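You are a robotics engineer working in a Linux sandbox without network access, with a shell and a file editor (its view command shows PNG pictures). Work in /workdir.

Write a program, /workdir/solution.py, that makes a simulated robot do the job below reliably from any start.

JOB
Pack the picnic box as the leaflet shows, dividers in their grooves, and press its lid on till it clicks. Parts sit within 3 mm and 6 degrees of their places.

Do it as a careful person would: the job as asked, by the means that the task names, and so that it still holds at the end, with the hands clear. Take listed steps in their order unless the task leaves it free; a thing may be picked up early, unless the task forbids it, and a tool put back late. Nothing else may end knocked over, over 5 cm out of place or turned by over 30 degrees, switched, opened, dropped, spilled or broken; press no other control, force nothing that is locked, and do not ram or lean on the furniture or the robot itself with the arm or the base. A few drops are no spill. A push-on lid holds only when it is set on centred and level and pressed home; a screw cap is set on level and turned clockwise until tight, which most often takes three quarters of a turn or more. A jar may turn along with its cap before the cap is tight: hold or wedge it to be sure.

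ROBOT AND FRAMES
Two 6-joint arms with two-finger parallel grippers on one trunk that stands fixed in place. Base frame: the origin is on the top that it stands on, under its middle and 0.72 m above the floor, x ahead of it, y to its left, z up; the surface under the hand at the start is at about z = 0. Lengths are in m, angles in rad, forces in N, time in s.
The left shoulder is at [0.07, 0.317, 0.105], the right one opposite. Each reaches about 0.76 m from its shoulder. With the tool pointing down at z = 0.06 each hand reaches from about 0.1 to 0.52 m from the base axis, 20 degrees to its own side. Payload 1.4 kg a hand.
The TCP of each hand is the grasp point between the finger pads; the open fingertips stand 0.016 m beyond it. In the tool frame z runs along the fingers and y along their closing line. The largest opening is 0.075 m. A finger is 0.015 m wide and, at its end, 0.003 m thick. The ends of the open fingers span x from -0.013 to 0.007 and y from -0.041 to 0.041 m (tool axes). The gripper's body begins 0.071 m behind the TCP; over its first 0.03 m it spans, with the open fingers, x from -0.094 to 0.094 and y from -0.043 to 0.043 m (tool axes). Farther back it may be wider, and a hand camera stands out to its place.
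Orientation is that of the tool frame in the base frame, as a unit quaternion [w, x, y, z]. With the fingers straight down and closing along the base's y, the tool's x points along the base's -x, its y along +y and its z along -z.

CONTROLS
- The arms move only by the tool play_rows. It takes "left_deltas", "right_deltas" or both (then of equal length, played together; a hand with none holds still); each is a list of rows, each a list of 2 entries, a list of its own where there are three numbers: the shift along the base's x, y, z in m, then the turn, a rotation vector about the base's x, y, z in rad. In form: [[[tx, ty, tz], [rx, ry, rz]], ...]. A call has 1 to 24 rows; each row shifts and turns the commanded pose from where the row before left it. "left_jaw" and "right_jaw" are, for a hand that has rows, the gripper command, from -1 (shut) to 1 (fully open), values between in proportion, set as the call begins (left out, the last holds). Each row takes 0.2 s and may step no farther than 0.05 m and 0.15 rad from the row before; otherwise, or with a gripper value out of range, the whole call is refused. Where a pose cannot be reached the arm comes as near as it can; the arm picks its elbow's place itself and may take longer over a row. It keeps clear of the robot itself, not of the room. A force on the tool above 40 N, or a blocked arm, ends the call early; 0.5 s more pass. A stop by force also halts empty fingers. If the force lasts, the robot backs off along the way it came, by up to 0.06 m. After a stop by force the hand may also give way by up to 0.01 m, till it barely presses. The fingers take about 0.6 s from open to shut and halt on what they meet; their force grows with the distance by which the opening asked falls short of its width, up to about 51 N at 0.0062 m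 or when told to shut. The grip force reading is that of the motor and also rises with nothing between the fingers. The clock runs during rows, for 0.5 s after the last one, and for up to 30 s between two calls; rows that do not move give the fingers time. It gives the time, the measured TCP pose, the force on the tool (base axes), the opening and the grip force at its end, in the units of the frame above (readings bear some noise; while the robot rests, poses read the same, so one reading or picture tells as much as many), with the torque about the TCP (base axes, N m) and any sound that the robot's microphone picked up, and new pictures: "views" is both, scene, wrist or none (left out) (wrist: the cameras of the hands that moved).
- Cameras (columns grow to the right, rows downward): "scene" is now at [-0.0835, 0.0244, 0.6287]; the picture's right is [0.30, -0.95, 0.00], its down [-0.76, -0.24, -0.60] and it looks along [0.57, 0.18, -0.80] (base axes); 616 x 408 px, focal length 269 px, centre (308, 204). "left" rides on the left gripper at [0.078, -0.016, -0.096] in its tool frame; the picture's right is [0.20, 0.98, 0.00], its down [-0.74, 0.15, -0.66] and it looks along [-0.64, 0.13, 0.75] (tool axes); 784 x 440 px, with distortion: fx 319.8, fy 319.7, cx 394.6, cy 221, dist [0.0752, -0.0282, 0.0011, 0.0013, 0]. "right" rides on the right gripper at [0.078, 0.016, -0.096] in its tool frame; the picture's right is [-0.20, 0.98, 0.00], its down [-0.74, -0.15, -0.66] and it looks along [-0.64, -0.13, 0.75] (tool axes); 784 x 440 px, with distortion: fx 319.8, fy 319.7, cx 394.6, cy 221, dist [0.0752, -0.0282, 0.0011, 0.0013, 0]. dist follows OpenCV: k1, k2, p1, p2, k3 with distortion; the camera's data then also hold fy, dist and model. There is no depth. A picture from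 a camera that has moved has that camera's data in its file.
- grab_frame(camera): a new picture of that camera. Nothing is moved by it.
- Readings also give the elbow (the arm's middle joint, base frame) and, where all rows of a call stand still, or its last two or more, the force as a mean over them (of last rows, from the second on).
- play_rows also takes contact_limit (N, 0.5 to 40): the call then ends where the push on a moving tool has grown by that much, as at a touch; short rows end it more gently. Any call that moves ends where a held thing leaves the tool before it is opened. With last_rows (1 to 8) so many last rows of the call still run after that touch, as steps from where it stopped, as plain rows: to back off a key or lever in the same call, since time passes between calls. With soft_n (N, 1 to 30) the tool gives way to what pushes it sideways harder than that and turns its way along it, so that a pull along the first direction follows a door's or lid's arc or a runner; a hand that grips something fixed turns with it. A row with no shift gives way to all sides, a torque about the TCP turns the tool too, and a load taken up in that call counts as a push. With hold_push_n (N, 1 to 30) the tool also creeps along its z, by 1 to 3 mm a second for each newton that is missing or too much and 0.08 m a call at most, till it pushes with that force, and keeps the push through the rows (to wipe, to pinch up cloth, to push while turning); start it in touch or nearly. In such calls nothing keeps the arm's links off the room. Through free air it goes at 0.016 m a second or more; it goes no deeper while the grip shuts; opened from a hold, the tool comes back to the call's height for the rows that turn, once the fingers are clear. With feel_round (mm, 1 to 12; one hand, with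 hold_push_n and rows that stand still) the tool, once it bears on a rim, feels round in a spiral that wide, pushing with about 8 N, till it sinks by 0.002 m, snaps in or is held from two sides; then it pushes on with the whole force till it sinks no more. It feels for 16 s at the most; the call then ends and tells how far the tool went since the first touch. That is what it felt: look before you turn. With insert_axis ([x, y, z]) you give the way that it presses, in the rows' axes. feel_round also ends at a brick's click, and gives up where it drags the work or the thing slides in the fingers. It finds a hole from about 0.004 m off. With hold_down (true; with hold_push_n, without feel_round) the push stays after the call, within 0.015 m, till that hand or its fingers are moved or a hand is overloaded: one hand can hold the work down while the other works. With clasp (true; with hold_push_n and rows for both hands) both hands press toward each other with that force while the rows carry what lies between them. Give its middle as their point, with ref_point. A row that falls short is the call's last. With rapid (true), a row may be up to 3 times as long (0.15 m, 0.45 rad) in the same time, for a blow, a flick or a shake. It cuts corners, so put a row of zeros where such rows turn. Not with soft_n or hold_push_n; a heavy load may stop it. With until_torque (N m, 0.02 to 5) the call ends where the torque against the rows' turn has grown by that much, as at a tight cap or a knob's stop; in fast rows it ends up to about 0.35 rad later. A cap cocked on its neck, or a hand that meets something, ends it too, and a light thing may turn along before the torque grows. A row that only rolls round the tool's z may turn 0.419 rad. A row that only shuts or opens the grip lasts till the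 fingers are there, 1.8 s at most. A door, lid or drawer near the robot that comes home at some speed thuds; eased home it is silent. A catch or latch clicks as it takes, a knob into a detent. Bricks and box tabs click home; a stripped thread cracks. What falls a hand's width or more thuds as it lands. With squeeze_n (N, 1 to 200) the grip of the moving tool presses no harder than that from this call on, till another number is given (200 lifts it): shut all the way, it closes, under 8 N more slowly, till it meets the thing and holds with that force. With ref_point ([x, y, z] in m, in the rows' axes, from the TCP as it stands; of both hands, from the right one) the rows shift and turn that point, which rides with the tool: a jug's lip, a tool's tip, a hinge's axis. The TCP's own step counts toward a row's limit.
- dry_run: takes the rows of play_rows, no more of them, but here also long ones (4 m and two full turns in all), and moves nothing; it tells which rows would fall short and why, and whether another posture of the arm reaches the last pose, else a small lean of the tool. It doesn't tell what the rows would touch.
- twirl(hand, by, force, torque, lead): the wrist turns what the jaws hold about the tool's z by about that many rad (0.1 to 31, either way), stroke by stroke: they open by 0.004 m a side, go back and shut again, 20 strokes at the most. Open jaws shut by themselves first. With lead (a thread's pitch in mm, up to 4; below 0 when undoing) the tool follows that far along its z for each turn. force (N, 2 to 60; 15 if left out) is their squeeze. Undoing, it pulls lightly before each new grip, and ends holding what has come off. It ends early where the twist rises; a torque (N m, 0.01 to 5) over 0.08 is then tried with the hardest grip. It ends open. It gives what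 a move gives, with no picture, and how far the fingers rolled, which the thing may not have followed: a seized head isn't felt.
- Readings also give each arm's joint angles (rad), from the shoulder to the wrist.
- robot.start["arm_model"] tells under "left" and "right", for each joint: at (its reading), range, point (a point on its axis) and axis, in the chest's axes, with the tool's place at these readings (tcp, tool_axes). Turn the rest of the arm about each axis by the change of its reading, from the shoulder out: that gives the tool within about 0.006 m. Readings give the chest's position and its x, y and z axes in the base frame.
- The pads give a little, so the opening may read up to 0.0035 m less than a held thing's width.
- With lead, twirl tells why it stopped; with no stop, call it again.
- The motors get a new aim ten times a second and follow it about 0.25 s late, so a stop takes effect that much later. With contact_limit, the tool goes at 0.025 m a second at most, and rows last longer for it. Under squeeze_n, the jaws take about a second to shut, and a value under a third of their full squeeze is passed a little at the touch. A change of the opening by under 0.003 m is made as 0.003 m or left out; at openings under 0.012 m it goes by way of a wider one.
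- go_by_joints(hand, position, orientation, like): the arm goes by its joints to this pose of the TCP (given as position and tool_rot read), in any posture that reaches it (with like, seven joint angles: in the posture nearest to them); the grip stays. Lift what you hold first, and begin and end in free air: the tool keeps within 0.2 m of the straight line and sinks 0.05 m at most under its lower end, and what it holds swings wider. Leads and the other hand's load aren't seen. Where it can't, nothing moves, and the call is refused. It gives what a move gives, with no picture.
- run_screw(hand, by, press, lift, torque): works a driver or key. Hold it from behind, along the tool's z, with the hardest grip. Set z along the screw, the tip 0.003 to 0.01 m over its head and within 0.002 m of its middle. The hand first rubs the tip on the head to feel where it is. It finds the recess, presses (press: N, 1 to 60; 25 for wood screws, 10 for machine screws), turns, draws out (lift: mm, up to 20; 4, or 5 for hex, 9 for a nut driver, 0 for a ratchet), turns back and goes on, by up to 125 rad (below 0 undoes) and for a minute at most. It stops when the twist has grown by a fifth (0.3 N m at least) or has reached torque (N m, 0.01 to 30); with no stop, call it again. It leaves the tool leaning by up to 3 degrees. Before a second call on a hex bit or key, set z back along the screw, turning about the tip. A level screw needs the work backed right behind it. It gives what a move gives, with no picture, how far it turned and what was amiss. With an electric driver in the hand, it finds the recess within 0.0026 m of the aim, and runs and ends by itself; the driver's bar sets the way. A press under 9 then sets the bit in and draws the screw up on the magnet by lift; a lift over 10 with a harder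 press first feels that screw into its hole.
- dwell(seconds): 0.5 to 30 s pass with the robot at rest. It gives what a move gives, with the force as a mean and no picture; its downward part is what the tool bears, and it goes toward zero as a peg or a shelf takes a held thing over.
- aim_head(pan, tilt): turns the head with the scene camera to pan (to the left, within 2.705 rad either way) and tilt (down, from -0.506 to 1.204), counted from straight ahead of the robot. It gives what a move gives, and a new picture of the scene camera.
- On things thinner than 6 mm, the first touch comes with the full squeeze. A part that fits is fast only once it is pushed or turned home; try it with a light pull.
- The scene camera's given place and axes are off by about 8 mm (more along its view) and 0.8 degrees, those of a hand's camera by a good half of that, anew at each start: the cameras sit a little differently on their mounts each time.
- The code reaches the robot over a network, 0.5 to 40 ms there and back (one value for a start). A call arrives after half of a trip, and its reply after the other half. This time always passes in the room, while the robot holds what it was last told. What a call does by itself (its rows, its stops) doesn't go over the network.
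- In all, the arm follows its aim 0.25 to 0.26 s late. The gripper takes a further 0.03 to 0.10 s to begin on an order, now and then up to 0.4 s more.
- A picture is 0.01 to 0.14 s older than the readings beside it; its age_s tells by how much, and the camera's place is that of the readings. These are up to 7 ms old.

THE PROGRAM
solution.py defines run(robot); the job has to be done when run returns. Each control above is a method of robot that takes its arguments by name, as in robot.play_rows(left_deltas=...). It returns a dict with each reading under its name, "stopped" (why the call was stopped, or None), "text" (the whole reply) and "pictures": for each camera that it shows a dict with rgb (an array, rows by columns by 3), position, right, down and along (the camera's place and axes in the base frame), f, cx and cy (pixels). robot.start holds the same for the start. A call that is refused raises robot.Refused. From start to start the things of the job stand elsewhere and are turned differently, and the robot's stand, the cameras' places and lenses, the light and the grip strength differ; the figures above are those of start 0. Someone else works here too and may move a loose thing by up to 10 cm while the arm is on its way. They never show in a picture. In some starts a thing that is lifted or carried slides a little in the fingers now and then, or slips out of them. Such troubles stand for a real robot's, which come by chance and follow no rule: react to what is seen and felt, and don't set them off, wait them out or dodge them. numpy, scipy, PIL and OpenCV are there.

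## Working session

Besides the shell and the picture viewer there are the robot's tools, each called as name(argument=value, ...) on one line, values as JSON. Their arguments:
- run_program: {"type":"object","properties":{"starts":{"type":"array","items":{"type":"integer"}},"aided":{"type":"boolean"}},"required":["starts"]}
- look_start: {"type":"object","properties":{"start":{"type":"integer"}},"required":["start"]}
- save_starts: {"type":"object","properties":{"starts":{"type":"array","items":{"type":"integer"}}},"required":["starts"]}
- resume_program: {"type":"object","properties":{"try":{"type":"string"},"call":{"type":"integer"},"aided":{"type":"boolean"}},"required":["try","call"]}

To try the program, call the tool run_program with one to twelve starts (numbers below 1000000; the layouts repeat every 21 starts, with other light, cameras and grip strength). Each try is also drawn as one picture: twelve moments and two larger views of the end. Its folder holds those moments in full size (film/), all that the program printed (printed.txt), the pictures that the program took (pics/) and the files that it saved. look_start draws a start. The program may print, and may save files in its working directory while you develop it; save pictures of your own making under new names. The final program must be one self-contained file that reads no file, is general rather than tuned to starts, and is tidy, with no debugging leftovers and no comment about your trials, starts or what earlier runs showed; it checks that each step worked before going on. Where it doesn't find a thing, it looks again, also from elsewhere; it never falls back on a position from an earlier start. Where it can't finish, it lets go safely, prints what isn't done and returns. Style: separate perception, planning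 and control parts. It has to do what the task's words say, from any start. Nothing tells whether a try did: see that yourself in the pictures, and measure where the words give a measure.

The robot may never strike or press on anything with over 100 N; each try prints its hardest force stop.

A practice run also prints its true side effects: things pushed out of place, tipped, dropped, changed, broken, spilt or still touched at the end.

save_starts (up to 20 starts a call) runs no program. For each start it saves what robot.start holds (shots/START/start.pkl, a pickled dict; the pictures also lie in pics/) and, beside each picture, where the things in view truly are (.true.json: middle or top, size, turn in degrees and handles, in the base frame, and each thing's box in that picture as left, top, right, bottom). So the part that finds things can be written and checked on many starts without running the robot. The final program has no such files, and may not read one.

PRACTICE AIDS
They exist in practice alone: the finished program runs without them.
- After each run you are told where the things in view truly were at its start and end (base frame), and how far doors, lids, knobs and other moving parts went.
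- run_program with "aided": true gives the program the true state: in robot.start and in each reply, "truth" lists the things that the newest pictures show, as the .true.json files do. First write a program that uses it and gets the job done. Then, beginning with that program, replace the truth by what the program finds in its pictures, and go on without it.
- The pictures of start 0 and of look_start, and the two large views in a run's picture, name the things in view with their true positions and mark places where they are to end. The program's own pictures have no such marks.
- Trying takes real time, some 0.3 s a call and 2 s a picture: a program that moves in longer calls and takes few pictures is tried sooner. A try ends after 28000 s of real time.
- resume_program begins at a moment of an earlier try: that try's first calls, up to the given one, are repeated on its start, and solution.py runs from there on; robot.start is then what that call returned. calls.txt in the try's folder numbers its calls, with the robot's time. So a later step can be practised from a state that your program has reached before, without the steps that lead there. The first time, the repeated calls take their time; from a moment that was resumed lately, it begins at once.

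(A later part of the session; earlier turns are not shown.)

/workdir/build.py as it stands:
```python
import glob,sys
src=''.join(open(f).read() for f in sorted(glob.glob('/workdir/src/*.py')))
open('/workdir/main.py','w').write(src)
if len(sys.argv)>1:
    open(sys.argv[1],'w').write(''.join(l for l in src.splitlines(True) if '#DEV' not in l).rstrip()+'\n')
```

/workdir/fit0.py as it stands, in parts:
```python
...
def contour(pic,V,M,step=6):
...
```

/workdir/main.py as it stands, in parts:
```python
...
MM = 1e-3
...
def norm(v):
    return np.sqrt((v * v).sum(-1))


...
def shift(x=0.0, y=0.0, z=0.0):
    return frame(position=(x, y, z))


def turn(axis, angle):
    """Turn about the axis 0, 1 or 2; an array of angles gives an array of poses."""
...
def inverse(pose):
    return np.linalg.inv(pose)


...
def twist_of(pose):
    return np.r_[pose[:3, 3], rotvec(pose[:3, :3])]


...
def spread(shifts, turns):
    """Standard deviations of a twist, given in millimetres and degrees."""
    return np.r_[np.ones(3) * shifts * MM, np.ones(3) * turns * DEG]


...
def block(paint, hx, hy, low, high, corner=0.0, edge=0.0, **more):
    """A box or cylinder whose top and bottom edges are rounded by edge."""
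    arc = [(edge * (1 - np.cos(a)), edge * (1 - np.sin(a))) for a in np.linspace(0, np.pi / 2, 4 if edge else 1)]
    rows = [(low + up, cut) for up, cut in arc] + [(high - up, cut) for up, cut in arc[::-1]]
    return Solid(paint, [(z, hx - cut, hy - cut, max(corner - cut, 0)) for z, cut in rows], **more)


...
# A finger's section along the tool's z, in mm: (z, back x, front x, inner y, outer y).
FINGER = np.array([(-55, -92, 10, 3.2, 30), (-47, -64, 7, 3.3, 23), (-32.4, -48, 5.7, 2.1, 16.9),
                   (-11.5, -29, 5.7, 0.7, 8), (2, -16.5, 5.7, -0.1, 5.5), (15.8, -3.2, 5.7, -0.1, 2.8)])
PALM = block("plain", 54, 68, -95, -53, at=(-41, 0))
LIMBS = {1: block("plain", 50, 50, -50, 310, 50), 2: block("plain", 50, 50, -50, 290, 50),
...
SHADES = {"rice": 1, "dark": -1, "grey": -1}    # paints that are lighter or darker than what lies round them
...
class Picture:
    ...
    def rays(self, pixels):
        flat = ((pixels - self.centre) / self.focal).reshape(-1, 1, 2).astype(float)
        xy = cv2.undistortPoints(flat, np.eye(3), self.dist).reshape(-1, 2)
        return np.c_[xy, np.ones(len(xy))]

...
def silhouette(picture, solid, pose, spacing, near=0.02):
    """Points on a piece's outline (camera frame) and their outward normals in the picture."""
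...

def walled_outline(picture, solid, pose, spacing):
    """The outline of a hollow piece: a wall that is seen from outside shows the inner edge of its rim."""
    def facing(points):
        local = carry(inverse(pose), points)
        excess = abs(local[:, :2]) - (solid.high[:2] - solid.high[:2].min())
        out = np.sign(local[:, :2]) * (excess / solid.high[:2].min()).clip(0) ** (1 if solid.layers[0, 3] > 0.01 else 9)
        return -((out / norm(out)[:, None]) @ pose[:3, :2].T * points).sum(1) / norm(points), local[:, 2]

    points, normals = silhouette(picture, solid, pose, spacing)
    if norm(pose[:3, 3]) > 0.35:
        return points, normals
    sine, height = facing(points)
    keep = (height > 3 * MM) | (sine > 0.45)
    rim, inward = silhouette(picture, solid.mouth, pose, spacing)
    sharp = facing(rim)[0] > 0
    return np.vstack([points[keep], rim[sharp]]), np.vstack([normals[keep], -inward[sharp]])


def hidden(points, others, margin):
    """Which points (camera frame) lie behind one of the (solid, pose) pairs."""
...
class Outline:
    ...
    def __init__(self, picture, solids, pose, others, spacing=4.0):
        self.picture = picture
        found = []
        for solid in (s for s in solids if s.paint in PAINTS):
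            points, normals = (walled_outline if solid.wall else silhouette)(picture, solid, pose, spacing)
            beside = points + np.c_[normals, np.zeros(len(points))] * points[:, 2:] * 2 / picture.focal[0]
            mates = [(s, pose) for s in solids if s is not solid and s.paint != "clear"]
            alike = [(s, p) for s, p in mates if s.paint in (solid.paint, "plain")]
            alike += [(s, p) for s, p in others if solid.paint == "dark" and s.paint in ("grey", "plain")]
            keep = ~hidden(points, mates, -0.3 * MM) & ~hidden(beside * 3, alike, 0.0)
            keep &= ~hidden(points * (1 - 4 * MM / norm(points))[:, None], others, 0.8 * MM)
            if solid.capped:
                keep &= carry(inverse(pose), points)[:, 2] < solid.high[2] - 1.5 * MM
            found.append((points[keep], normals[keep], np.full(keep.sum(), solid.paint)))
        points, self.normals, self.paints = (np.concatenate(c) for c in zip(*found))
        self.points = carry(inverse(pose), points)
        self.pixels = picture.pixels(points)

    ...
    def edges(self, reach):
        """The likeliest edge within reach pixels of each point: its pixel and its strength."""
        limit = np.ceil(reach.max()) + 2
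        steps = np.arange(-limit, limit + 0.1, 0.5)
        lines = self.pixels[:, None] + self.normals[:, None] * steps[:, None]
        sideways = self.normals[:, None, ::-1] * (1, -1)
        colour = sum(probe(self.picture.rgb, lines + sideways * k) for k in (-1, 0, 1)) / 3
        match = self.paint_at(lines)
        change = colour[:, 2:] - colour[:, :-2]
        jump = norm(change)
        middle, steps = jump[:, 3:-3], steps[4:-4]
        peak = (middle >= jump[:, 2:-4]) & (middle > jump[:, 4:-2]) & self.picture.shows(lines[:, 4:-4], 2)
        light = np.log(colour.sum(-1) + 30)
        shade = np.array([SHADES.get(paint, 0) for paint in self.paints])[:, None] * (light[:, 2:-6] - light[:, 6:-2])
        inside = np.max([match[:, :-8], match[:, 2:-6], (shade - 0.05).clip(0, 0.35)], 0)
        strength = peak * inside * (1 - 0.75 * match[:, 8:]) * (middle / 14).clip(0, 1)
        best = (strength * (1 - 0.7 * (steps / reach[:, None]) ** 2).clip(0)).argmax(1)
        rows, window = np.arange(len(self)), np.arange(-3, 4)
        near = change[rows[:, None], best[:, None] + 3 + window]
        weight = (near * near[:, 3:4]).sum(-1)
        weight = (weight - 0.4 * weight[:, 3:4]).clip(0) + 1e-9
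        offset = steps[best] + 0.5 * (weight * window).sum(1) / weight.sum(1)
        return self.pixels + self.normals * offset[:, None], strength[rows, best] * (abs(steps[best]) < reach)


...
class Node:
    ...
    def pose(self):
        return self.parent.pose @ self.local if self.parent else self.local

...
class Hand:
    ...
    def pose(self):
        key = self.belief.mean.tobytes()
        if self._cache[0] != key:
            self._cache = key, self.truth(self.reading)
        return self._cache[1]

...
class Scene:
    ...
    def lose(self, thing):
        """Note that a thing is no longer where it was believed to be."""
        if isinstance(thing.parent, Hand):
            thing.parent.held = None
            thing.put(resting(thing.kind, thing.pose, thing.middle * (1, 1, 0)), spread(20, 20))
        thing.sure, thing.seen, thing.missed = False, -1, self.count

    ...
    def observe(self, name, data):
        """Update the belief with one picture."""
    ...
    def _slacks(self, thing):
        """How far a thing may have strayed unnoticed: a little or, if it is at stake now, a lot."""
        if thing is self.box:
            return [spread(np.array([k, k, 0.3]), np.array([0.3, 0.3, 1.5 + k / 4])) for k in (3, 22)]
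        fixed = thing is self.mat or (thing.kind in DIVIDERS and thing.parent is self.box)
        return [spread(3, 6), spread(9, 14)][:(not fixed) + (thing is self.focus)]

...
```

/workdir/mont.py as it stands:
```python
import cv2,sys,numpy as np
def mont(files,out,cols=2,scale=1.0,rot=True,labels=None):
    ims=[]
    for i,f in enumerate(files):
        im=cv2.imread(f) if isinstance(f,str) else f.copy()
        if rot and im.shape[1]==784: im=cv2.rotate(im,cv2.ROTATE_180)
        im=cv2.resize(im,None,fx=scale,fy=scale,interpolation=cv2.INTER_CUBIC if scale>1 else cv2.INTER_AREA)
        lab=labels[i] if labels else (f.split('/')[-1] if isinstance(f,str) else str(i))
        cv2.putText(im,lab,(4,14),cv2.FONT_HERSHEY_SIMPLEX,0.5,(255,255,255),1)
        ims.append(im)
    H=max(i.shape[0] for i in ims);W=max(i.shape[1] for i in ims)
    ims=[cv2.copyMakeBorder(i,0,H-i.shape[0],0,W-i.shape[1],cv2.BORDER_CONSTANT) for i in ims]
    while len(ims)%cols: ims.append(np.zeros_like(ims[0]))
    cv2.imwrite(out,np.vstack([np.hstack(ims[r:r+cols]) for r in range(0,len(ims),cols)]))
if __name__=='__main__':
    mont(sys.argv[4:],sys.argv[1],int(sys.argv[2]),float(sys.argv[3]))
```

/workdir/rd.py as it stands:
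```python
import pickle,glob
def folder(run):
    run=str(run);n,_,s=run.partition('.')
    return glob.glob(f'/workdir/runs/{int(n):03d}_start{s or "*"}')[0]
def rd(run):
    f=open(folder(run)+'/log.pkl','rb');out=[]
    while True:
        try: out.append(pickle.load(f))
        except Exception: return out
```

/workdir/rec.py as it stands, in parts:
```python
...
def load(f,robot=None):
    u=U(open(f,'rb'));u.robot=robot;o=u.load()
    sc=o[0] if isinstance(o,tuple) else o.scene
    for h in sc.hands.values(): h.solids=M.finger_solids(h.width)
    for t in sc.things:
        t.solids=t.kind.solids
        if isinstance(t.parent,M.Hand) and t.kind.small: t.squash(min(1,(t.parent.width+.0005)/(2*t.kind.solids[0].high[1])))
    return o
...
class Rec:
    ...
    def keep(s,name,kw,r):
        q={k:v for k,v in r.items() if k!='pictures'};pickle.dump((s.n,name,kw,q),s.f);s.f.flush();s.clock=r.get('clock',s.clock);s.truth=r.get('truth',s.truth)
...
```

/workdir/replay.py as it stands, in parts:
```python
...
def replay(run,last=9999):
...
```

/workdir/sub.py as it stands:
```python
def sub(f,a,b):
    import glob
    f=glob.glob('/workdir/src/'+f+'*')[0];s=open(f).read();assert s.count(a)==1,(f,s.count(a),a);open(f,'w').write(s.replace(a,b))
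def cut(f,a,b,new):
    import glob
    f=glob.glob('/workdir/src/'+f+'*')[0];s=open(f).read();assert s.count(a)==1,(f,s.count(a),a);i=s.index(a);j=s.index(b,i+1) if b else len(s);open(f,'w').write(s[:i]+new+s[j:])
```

View /workdir/v/a.png

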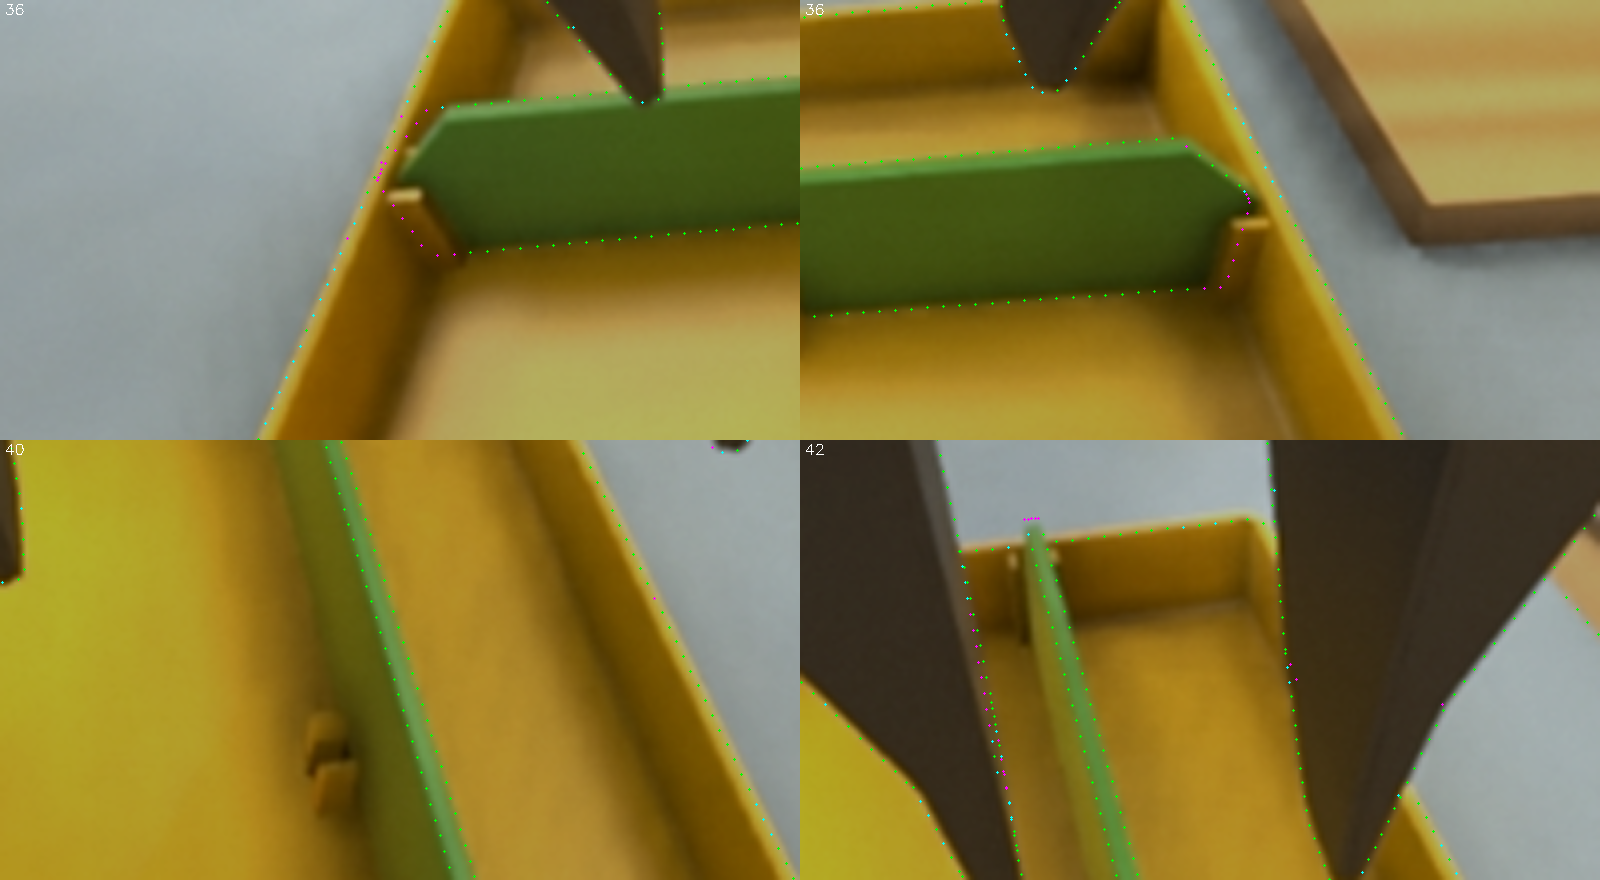

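```bash
cd /workdir; cat > tr.py <<'E'
"""tr.py run name [first last]: truth of things over a run"""
import sys;from rd import rd
last=None;a=[int(x) for x in sys.argv[3:]]+[0,9999][len(sys.argv)-3:]
for n,name,kw,r in rd(sys.argv[1]):
    if name!='event' and 'truth' in r and a[0]<=n<=a[1]:
        s=['%s %s y%d t%d z%s'%(t['name'][:12],[round(x*1e3) for x in t['centre']],t.get('yaw',0),t.get('tilt',0),[round(x*1e3) for x in t.get('foot_top_z',[])]) for t in r['truth'] if any(k in t['name'] for k in sys.argv[2].split(',')) and 'centre' in t]
        if s and s!=last: print(n,*s,sep=' | ');last=s
E
python3 tr.py 13.5 "long div,picnic box" 0 60 | cut -c1-250; cat > a.py <<'E'
from replay import *
np.set_printoptions(precision=1,suppress=True,linewidth=200)
for n,nm,sc,truth in replay('13.5',40):
    t=sc.parts[0];h=sc.hands['right']
    c=sc.belief.cov[t.slot,t.slot]
    print(n,'LD/box',twist_of(inverse(sc.box.pose@shift(0,.019,.004)@turn(2,np.pi))@t.pose)*1e3,'own',sc.belief.mean[t.slot]*1e3,'sg',np.sqrt(np.diag(c))*1e3,'box',sc.box.pose[:3,3]*1e3,'LD',t.middle*1e3,'rd',h.reading[:3,3]*1e3)
E
python3 a.py
```

```text
0 | long divider [445, -325, 26] y-90 t0 z[9, 43] | picnic box [360, -102, 19] y-90 t0 z[6, 32]
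15 | long divider [447, -324, 86] y-90 t0 z[68, 103] | picnic box [360, -102, 19] y-90 t0 z[6, 32]
16 | long divider [422, -186, 85] y17 t0 z[68, 102] | picnic box [360, -102, 19] y-90 t0 z[6, 32]
17 | long divider [380, -103, 84] y89 t1 z[66, 101] | picnic box [360, -102, 19] y-90 t0 z[6, 32]
19 | long divider [380, -105, 56] y90 t3 z[35, 78] | picnic box [360, -102, 19] y-90 t0 z[6, 32]
20 | long divider [380, -105, 56] y90 t3 z[35, 77] | picnic box [360, -102, 19] y-90 t0 z[6, 32]
21 | long divider [380, -106, 56] y90 t3 z[34, 78] | picnic box [360, -102, 19] y-90 t0 z[6, 32]
23 | long divider [379, -107, 48] y90 t3 z[26, 69] | picnic box [360, -102, 19] y-90 t0 z[6, 32]
24 | long divider [379, -105, 45] y90 t4 z[23, 67] | picnic box [360, -102, 19] y-90 t0 z[6, 32]
26 | long divider [380, -103, 48] y90 t3 z[26, 70] | picnic box [360, -102, 19] y-90 t0 z[6, 32]
28 | long divider [379, -103, 41] y90 t1 z[23, 59] | picnic box [360, -102, 19] y-90 t0 z[6, 32]
30 | long divider [380, -105, 27] y90 t1 z[10, 44] | picnic box [360, -104, 19] y-90 t0 z[6, 32]
32 | long divider [379, -105, 27] y90 t0 z[10, 44] | picnic box [360, -104, 19] y-90 t0 z[6, 32]
47 | long divider [379, -104, 27] y90 t2 z[10, 45] | picnic box [360, -104, 19] y-90 t0 z[6, 32]
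48 | long divider [380, -104, 83] y90 t2 z[65, 100] | picnic box [360, -104, 19] y-90 t0 z[6, 32]
49 | long divider [380, -105, 85] y90 t0 z[67, 102] | picnic box [360, -104, 19] y-90 t0 z[6, 32]
51 | long divider [380, -110, 56] y90 t3 z[35, 78] | picnic box [360, -104, 19] y-90 t0 z[6, 32]
53 | long divider [379, -109, 56] y90 t3 z[34, 78] | picnic box [360, -104, 19] y-90 t0 z[6, 32]
55 | long divider [379, -109, 49] y90 t3 z[27, 71] | picnic box [360, -104, 19] y-90 t0 z[6, 32]
56 | long divider [379, -106, 48] y90 t4 z[25, 70] | picnic box [360, -104, 19] y-90 t0 z[6, 32]
58 | long divider [379, -107, 45] y90 t3 z[23, 66] | picnic box [360, -104, 19] y-90 t0 z[6, 32]
0 LD/box [ -232.4   -76.4    -0.3     8.4   -24.5 -3123.5] own [   4.4   -2.6   -0.     1.     2.2 -237.5] sg [ 3.8  4.   1.  17.4 16.7 21.8] box [ 372.7 -113.4    6. ] LD [ 469.4 -345.3   26. ] rd [ 396.8 -297.4  131.2]
2 LD/box [ -224.7   -71.1    -3.1    12.6   -16.8 -3130.2] own [  2.4 -11.8  -0.2  -0.9  -4.4 257.7] sg [ 4.6  3.3  1.  17.1 15.6 24. ] box [ 374.6 -112.9    6.3] LD [ 463.8 -337.9   25.8] rd [ 341.7 -122.2  101.3]
4 LD/box [ -224.2   -70.     -2.8    10.5   -12.  -3137.2] own [  1.1 -11.4  -0.2  -2.2  -4.4 255.8] sg [ 2.8  2.5  0.9 16.   9.2 13.4] box [ 375.2 -112.7    6.1] LD [ 464.5 -336.8   25.8] rd [ 324.8 -121.6  116.3]
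6 LD/box [ -223.1   -68.7    -2.2    18.1   -14.  -3133.6] own [ -0.6 -12.3  -0.5  -3.2   4.9 266.9] sg [ 2.6  2.5  0.9 15.9  6.7 11.1] box [ 374.4 -112.7    6.2] LD [ 464.1 -335.1   25.5] rd [ 342.6 -140.6  117.3]
9 LD/box [ -222.8   -68.3    -1.9    15.6   -16.6 -3136. ] own [ -0.5 -13.5  -0.1  -1.8   3.  261.4] sg [ 2.   1.9  0.5 10.8  3.2  6.9] box [ 374.3 -112.5    6.3] LD [ 462.9 -334.8   25.9] rd [ 451.4 -281.2   84.7]
11 LD/box [ -222.8   -68.4    -1.9    15.7   -17.6 -3135.5] own [ -0.2 -13.6  -0.2   0.2   3.5 262.1] sg [1.9 1.9 0.5 9.  3.  6.6] box [ 374.  -112.7    6.2] LD [ 462.7 -335.    25.8] rd [ 444.9 -281.4   64.5]
13 LD/box [ -222.9   -68.5    -2.     15.3   -19.8 -3135.7] own [ -0.1 -13.6  -0.2   2.8   3.5 262. ] sg [1.9 1.8 0.5 7.8 2.9 6.5] box [ 373.9 -112.8    6.2] LD [ 462.6 -335.2   25.8] rd [ 445.  -283.1   40.4]
18 LD/box [  1.8  -0.2  57.2  -9.4  -1.2 -12.1] own [ 0.8 -0.1  0.1 -6.9 -3.4  1.4] sg [ 0.4  0.3  0.7  6.7 10.1  3.8] box [ 373.8 -112.8    6.4] LD [ 393.6 -110.5   84.4] rd [ 380.  -150.    99.4]
20 LD/box [-0.8 -0.5 30.1  1.2 38.4 -1. ] own [ 0.9 -0.2  0.1 -8.4 -4.8  1.7] sg [0.4 0.3 0.7 5.6 9.3 3.6] box [ 373.8 -112.8    6.4] LD [ 393.8 -112.5   57.3] rd [ 380.9 -152.5   74.1]
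22 LD/box [-1.8 -0.4 29.6  1.4 43.2 -1. ] own [ 1.  -0.2  0.2 -9.1 -6.6  2.1] sg [0.3 0.3 0.7 5.1 8.8 3.5] box [ 373.7 -112.8    6.4] LD [ 393.7 -113.5   56.8] rd [ 380.8 -153.    73.9]
25 LD/box [-0.4  0.4 19.1  5.9 44.2 -0.3] own [ 1.  -0.2  0.3 -8.8 -7.4  2.4] sg [0.3 0.3 0.7 4.7 8.4 3.5] box [ 373.7 -112.6    6.4] LD [ 392.8 -111.8   46.3] rd [ 379.6 -150.5   63.9]
27 LD/box [ 1.  -0.4 21.5 -1.8 44.2 -1.1] own [ 1.  -0.2  0.4 -8.4 -7.5  2.5] sg [0.3 0.2 0.8 4.4 8.1 3.5] box [ 373.8 -112.6    6.4] LD [ 393.5 -110.4   48.7] rd [ 380.1 -149.4   65.6]
29 LD/box [ 2.6  0.4 14.7  0.8 -2.4 -1.7] own [ 0.9 -0.1  0.4 -8.2 -7.1  2.6] sg [0.4 0.2 0.8 4.5 8.3 3.6] box [ 374.  -113.1    6.4] LD [ 392.9 -110.2   41.9] rd [ 379.6 -150.4   57. ]
31 LD/box [ 2.6  0.2  0.9  0.7 -8.9  1.6] own [ 0.9 -0.1  0.4 -8.  -6.6  3.1] sg [0.4 0.2 0.8 4.6 8.5 3.6] box [ 374.4 -114.1    6.3] LD [ 393.3 -111.5   28. ] rd [ 379.8 -153.2   42.3]
34 LD/box [  2.7   0.1   0.4 -14.4  -2.9   1.8] own [  0.5  -0.6   0.2 -15.1   3.   -5.5] sg [ 1.2  0.6  1.5 14.5 23.2  4. ] box [ 374.3 -114.5    6.3] LD [ 393.1 -111.6   27.6] rd [ 380.7 -153.    79.7]
36 LD/box [  2.   -0.2   1.5 -24.3  -3.    3. ] own [ -0.2  -1.    1.2 -25.1   3.   -4.2] sg [0.5 0.4 0.6 8.9 5.6 3.2] box [ 373.8 -112.9    6.3] LD [ 392.7 -110.7   28.6] rd [ 348.1 -119.9  105.8]
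38 LD/box [  1.9  -0.4   1.4 -27.6  -2.6   3.5] own [ -0.3  -1.1   1.2 -28.3   3.4  -3.7] sg [0.4 0.4 0.5 7.2 4.7 3. ] box [ 373.6 -112.7    6.3] LD [ 392.7 -110.7   28.6] rd [ 348.8 -118.9  106.9]
40 LD/box [  1.8  -0.4   1.3 -26.2  -3.2   2.7] own [ -0.4  -1.1   1.  -27.    2.8  -4.5] sg [0.3 0.3 0.5 7.  4.5 2.6] box [ 373.7 -112.7    6.3] LD [ 392.8 -110.8   28.4] rd [ 364.6 -134.8  106.7]
```

```bash
cd /workdir; python3 zm.py 13.5 6 130 80 18:420:380 27:420:380 31:420:370 27:250:125 34:380:135 6:400:300
```

```text
18 mat 1.00/152/0.0 | box 0.96/179/0.0 | long divider 0.94/80/0.1
27 mat 1.00/146/-0.0 | box 0.95/192/-0.0 | long divider 0.90/80/0.2
31 mat 1.00/127/-0.0 | box 0.94/215/-0.2 | long divider 0.96/69/-0.0
27 mat 1.00/146/-0.0 | box 0.95/192/-0.0 | long divider 0.90/80/0.2
34 mat 1.00/155/0.0 | box 0.95/178/0.0 | long divider 0.99/93/0.0
6 fingers 0.96/139/-0.1 | mat 1.00/134/0.0 | box 0.99/140/0.0
```

View /workdir/v/a.png

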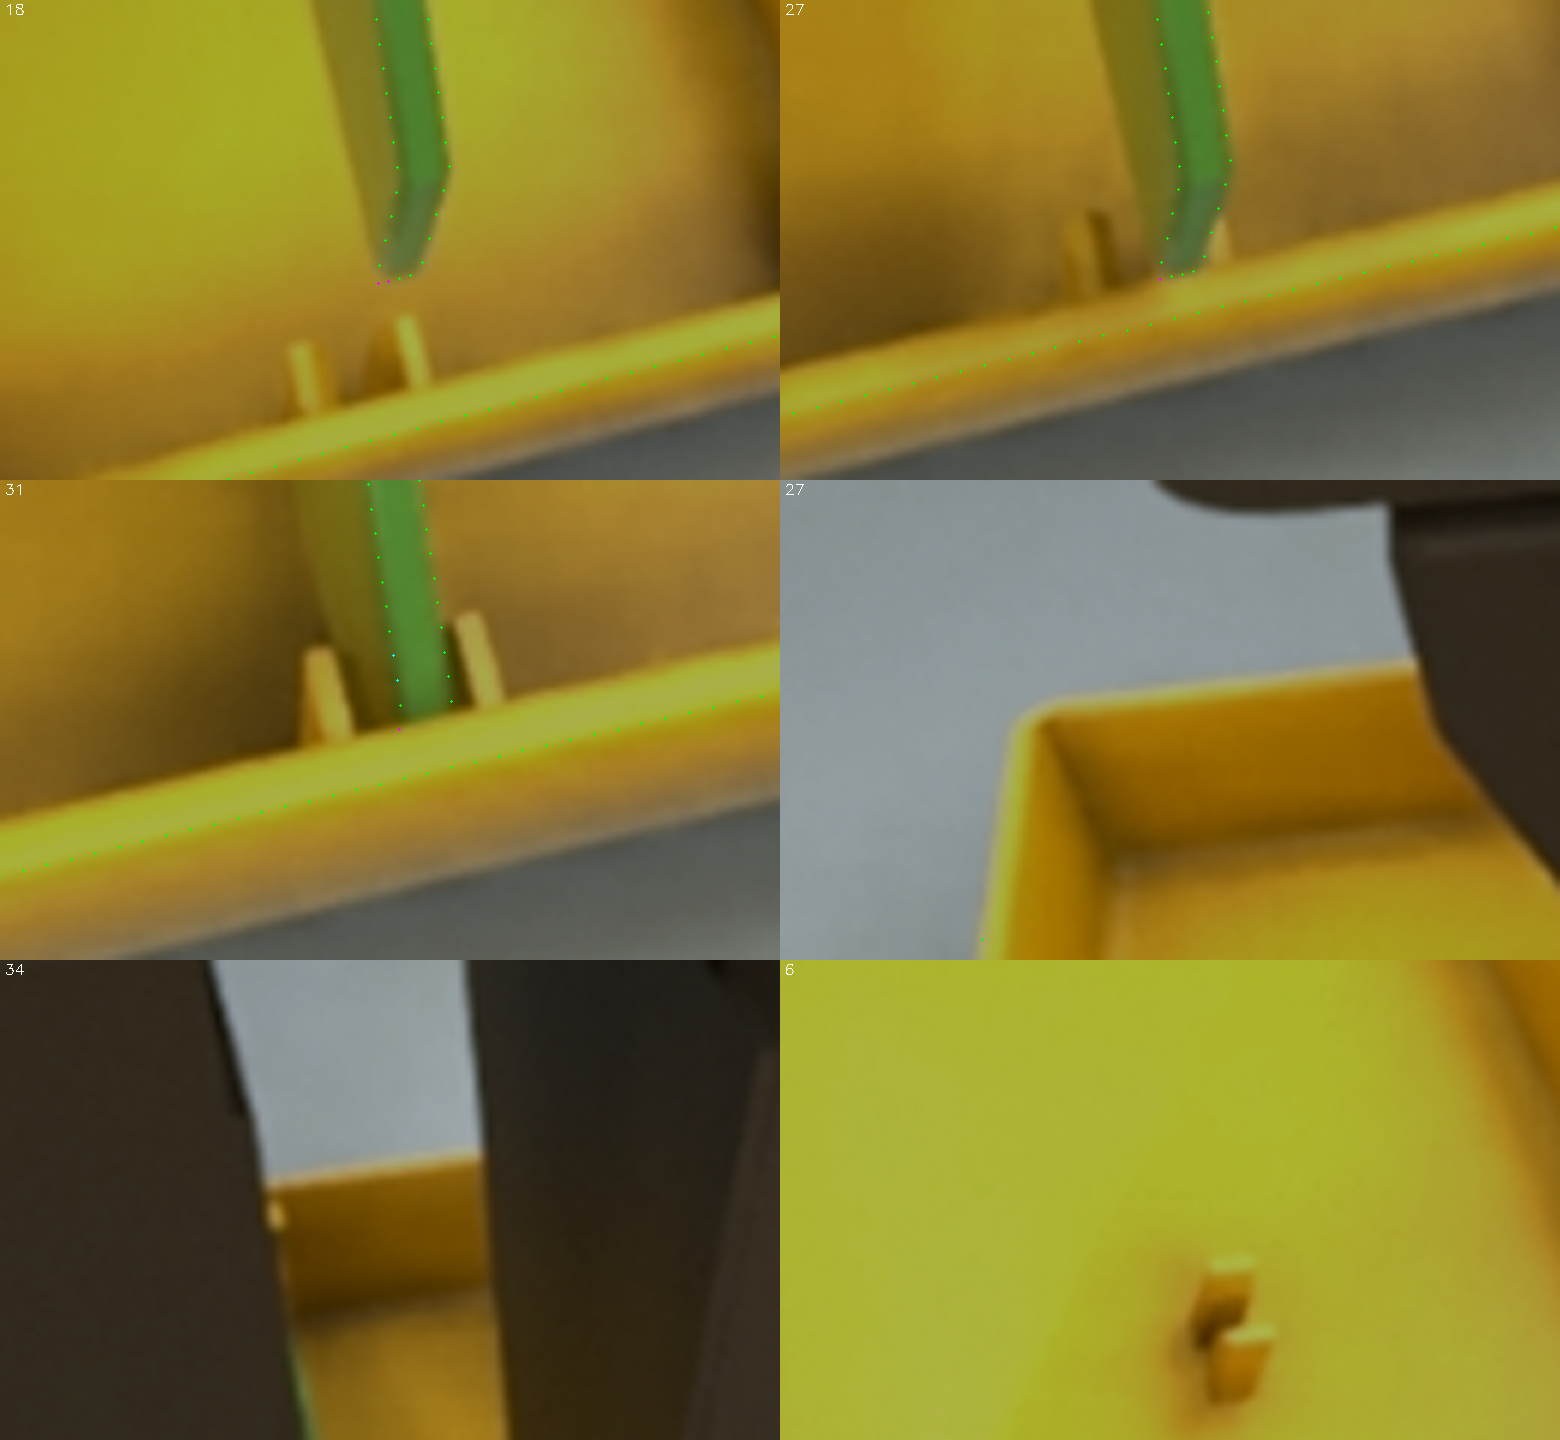

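```bash
cd /workdir; cat > a.py <<'E'
import rec,glob
from main import *
from rd import folder
from mont import mont
ims=[]
for run,i in (('13.5',27),('13.5',36),('13.3',29),('13.3',105)):
    sc,name,data,truth=rec.load(glob.glob(f'{folder(run)}/snap/{i:04d}*.pkl')[0]);sc.observe(name,data)
    h=sc.hands[name];pic=sc.picture
    px=np.stack(np.meshgrid(np.arange(0,784,2),np.arange(0,440,2)),-1).reshape(-1,2).astype(float)
    pts=pic.rays(px)*0.3;P=inverse(sc.camera.pose)@h.pose
    im=cv2.cvtColor((pic.rgb*1.3).clip(0,255).astype('u1'),cv2.COLOR_RGB2BGR)
    for sol,col in ((h.solids[:10],(0,255,0)),(h.solids[10:],(0,0,255))):
        m=hidden(pts,[(s,P) for s in sol],0.8*MM).reshape(220,392).astype('u1');m=cv2.resize(m,(784,440),interpolation=0)
        cv2.drawContours(im,cv2.findContours(m,cv2.RETR_LIST,cv2.CHAIN_APPROX_NONE)[0],-1,col,1)
    ims.append(cv2.rotate(im,cv2.ROTATE_180))
    cam=h.camera.local
    for z in (-58,-62,-70):
        q=np.array([(250,85),(490,65),(240,40),(510,10)]) if i==27 else np.array([(160,20),(640,20),(330,45),(460,48)]) if i==29 else np.zeros((0,2))
        if len(q):
            r=pic.rays(np.array([783,439])-q.astype(float))@cam[:3,:3].T;print(i,z,((cam[:3,3]+r*((z*MM-cam[2,3])/r[:,2:]))*1e3).round(0).tolist())
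mont(ims,'v/a.png',2,1,rot=False)
E
python3 a.py
```

```text
27 -58 [[-8.0, 36.0, -58.0], [-6.0, -29.0, -58.0], [-37.0, 40.0, -58.0], [-45.0, -52.0, -58.0]]
27 -62 [[0.0, 34.0, -62.0], [2.0, -24.0, -62.0], [-26.0, 38.0, -62.0], [-33.0, -46.0, -62.0]]
27 -70 [[17.0, 31.0, -70.0], [19.0, -15.0, -70.0], [-3.0, 34.0, -70.0], [-9.0, -32.0, -70.0]]
29 -58 [[-11.0, 65.0, -58.0], [-39.0, -68.0, -58.0], [-7.0, 14.0, -58.0], [-12.0, -19.0, -58.0]]
29 -62 [[-0.0, 55.0, -62.0], [-25.0, -62.0, -62.0], [4.0, 10.0, -62.0], [-1.0, -19.0, -62.0]]
29 -70 [[21.0, 35.0, -70.0], [2.0, -50.0, -70.0], [24.0, 2.0, -70.0], [20.0, -19.0, -70.0]]
```

View /workdir/v/a.png

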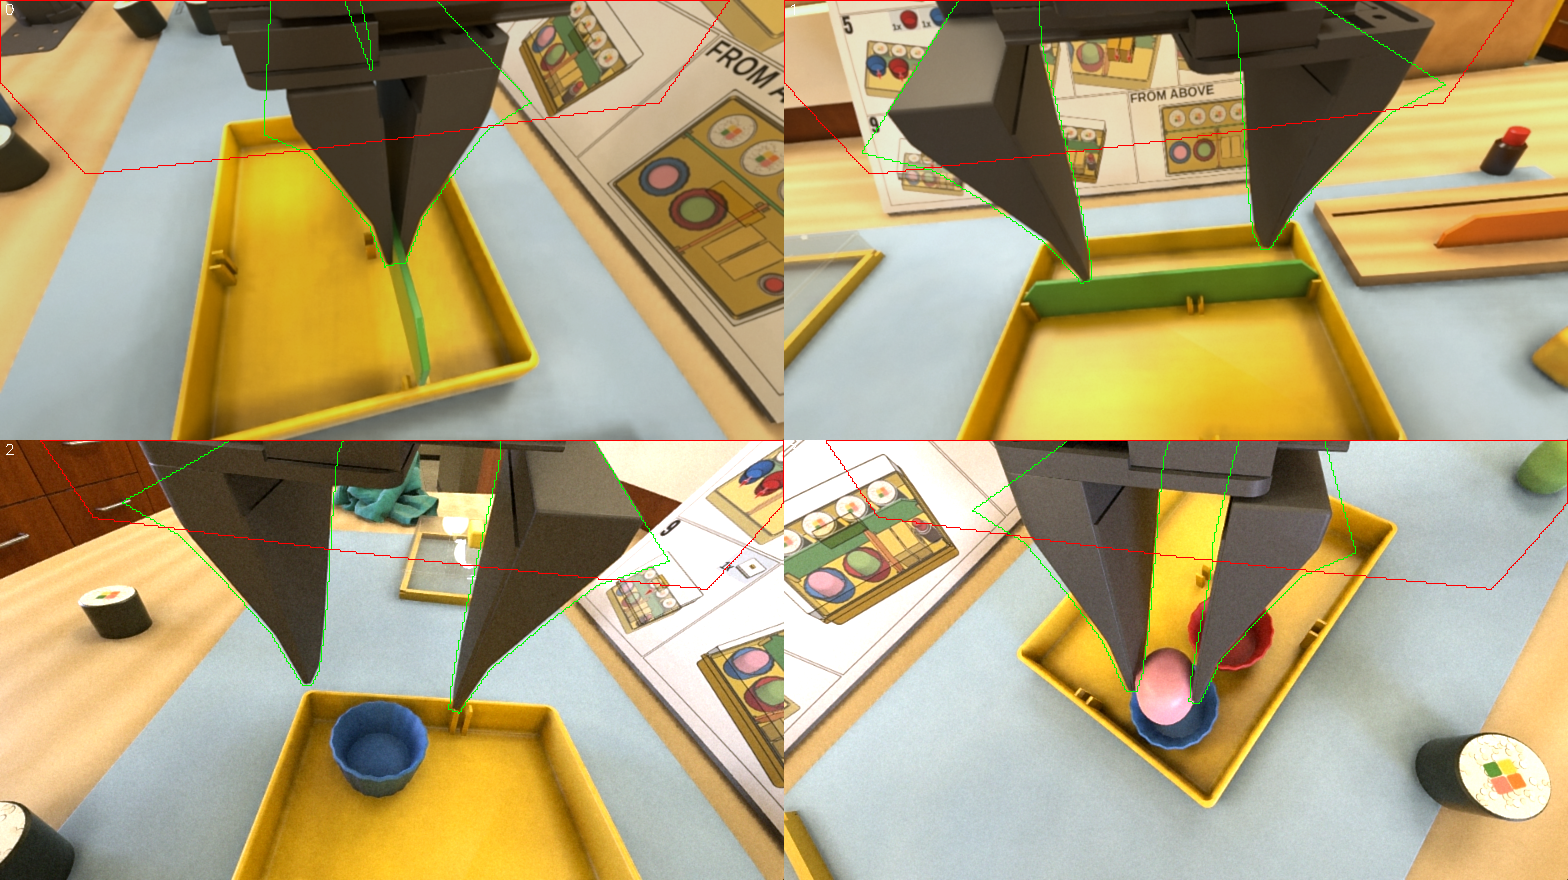

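```bash
cd /workdir; cat > e.py <<'E'
from sub import *
sub('b','''[(-55, -92, 10, 3.2, 30), (-47, -64, 7, 3.3, 23)''','''[(-62, -92, 7, 3.2, 24), (-47, -64, 7, 3.3, 23)''')
sub('b','''PALM = block("plain", 54, 68, -95, -53, at=(-41, 0))''','''PALM = block("plain", 50, 46, -95, -62, at=(-45, 0))''')
sub('c','''    points, normals = silhouette(picture, solid, pose, spacing)
    if norm(pose[:3, 3]) > 0.35:
        return points, normals
''','''    points, normals = silhouette(picture, solid, pose, spacing)
    if not solid.wall or norm(pose[:3, 3]) > 0.35:
        return points, normals, np.full(len(points), SHADES.get(solid.paint, 0))
''')
sub('c','''    return np.vstack([points[keep], rim[sharp]]), np.vstack([normals[keep], -inward[sharp]])
''','''    return (np.vstack([points[keep], rim[sharp]]), np.vstack([normals[keep], -inward[sharp]]),
            np.repeat([0, 1], [keep.sum(), sharp.sum()]))
''')
sub('c','''def walled_outline(picture, solid, pose, spacing):
    """The outline of a hollow piece: a wall that is seen from outside shows the inner edge of its rim."""
''','''def contour(picture, solid, pose, spacing):
    """A piece's outline with its normals and shades; a wall seen from outside shows the lit inner edge of its rim."""
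''')
sub('c','''            points, normals = (walled_outline if solid.wall else silhouette)(picture, solid, pose, spacing)
''','''            points, normals, shades = contour(picture, solid, pose, spacing)
''')
sub('c','''            found.append((points[keep], normals[keep], np.full(keep.sum(), solid.paint)))
        points, self.normals, self.paints =''','''            found.append((points[keep], normals[keep], shades[keep, None], np.full(keep.sum(), solid.paint)))
        points, self.normals, self.shades, self.paints =''')
cut('c','''        shade = np.array([SHADES''','''        best = (strength''','''        shade = (self.shades * (light[:, 2:-6] - light[:, 6:-2]) - 0.03).clip(0, 0.35)
        paint = np.maximum(match[:, :-8], match[:, 2:-6]) * (1 - np.where(self.shades, 1, 0.75) * match[:, 8:])
        strength = peak * np.maximum(paint, shade) * (middle / 14).clip(0, 1)
''')
sub('d','''        fixed = thing is self.mat''','''        if isinstance(thing.parent, Hand):
            return [spread(np.array([2, 0.3, 4]), np.array([0.5, 6, 0.5]))]
        fixed = thing is self.mat''')
E
python3 e.py; python3 build.py; python3 a.py >/dev/null; python3 zm.py 13.3 5 105 120 81:385:255 85:385:255 105:385:250 29:380:300 18:385:270 12:385:280; python3 tr.py 13.3 "fluted,picnic box" 14 30
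```

```text
81 fingers 0.98/180/-0.1 | box 0.79/62/-0.1 | long divider 1.00/16/0.0 | pink cake 0.95/62/0.0 | green cake 0.90/71/-0.1
85 fingers 0.83/157/-0.2 | box 0.87/187/-0.0 | roll 0.94/67/-0.1 | blue cup 0.84/70/0.2 | red cup 0.90/51/0.1 | pink cake 0.38/47/0.0
105 fingers 0.90/165/-0.1 | box 0.94/168/0.1 | roll 0.95/111/-0.1 | blue cup 0.99/67/-0.0 | red cup 0.92/51/-0.1 | pink cake 0.70/44/0.1 | lid 1.00/25/0.2
29 fingers 0.96/173/-0.2 | box 0.88/147/0.0 | roll 1.00/41/0.0 | blue cup 0.78/91/0.0 | lid 0.70/122/0.1
18 fingers 0.88/168/-0.1 | box 0.91/120/0.0 | roll 1.00/38/0.0 | blue cup 0.63/108/0.2 | lid 0.78/115/0.2
12 fingers 0.97/171/-0.1 | box 0.93/98/-0.0 | blue cup 0.90/110/0.2 | lid 0.95/152/0.2
14 | fluted cup [466, 401, 17] y-24 t0 z[6, 29] | fluted cup [268, 282, 17] y139 t0 z[6, 29] | picnic box [395, 239, 19] y-135 t0 z[6, 32]
15 | fluted cup [466, 400, 17] y-23 t0 z[6, 29] | fluted cup [268, 282, 17] y139 t0 z[6, 29] | picnic box [395, 239, 19] y-135 t0 z[6, 32]
16 | fluted cup [466, 399, 77] y-24 t0 z[66, 89] | fluted cup [268, 282, 17] y139 t0 z[6, 29] | picnic box [395, 239, 19] y-135 t0 z[6, 32]
17 | fluted cup [424, 300, 77] y-4 t2 z[65, 90] | fluted cup [268, 282, 17] y139 t0 z[6, 29] | picnic box [395, 239, 19] y-135 t0 z[6, 32]
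19 | fluted cup [420, 303, 54] y-2 t2 z[42, 66] | fluted cup [268, 282, 17] y139 t0 z[6, 29] | picnic box [395, 239, 19] y-135 t0 z[6, 32]
20 | fluted cup [420, 303, 54] y-2 t2 z[42, 67] | fluted cup [268, 282, 17] y139 t0 z[6, 29] | picnic box [395, 239, 19] y-135 t0 z[6, 32]
21 | fluted cup [423, 301, 56] y-2 t1 z[44, 68] | fluted cup [268, 282, 17] y139 t0 z[6, 29] | picnic box [395, 239, 19] y-135 t0 z[6, 32]
23 | fluted cup [421, 302, 21] y-2 t0 z[10, 33] | fluted cup [268, 282, 17] y139 t0 z[6, 29] | picnic box [395, 239, 19] y-135 t0 z[6, 32]
25 | fluted cup [423, 303, 21] y-1 t0 z[10, 33] | fluted cup [268, 282, 17] y139 t0 z[6, 29] | picnic box [395, 239, 19] y-135 t0 z[6, 32]
```

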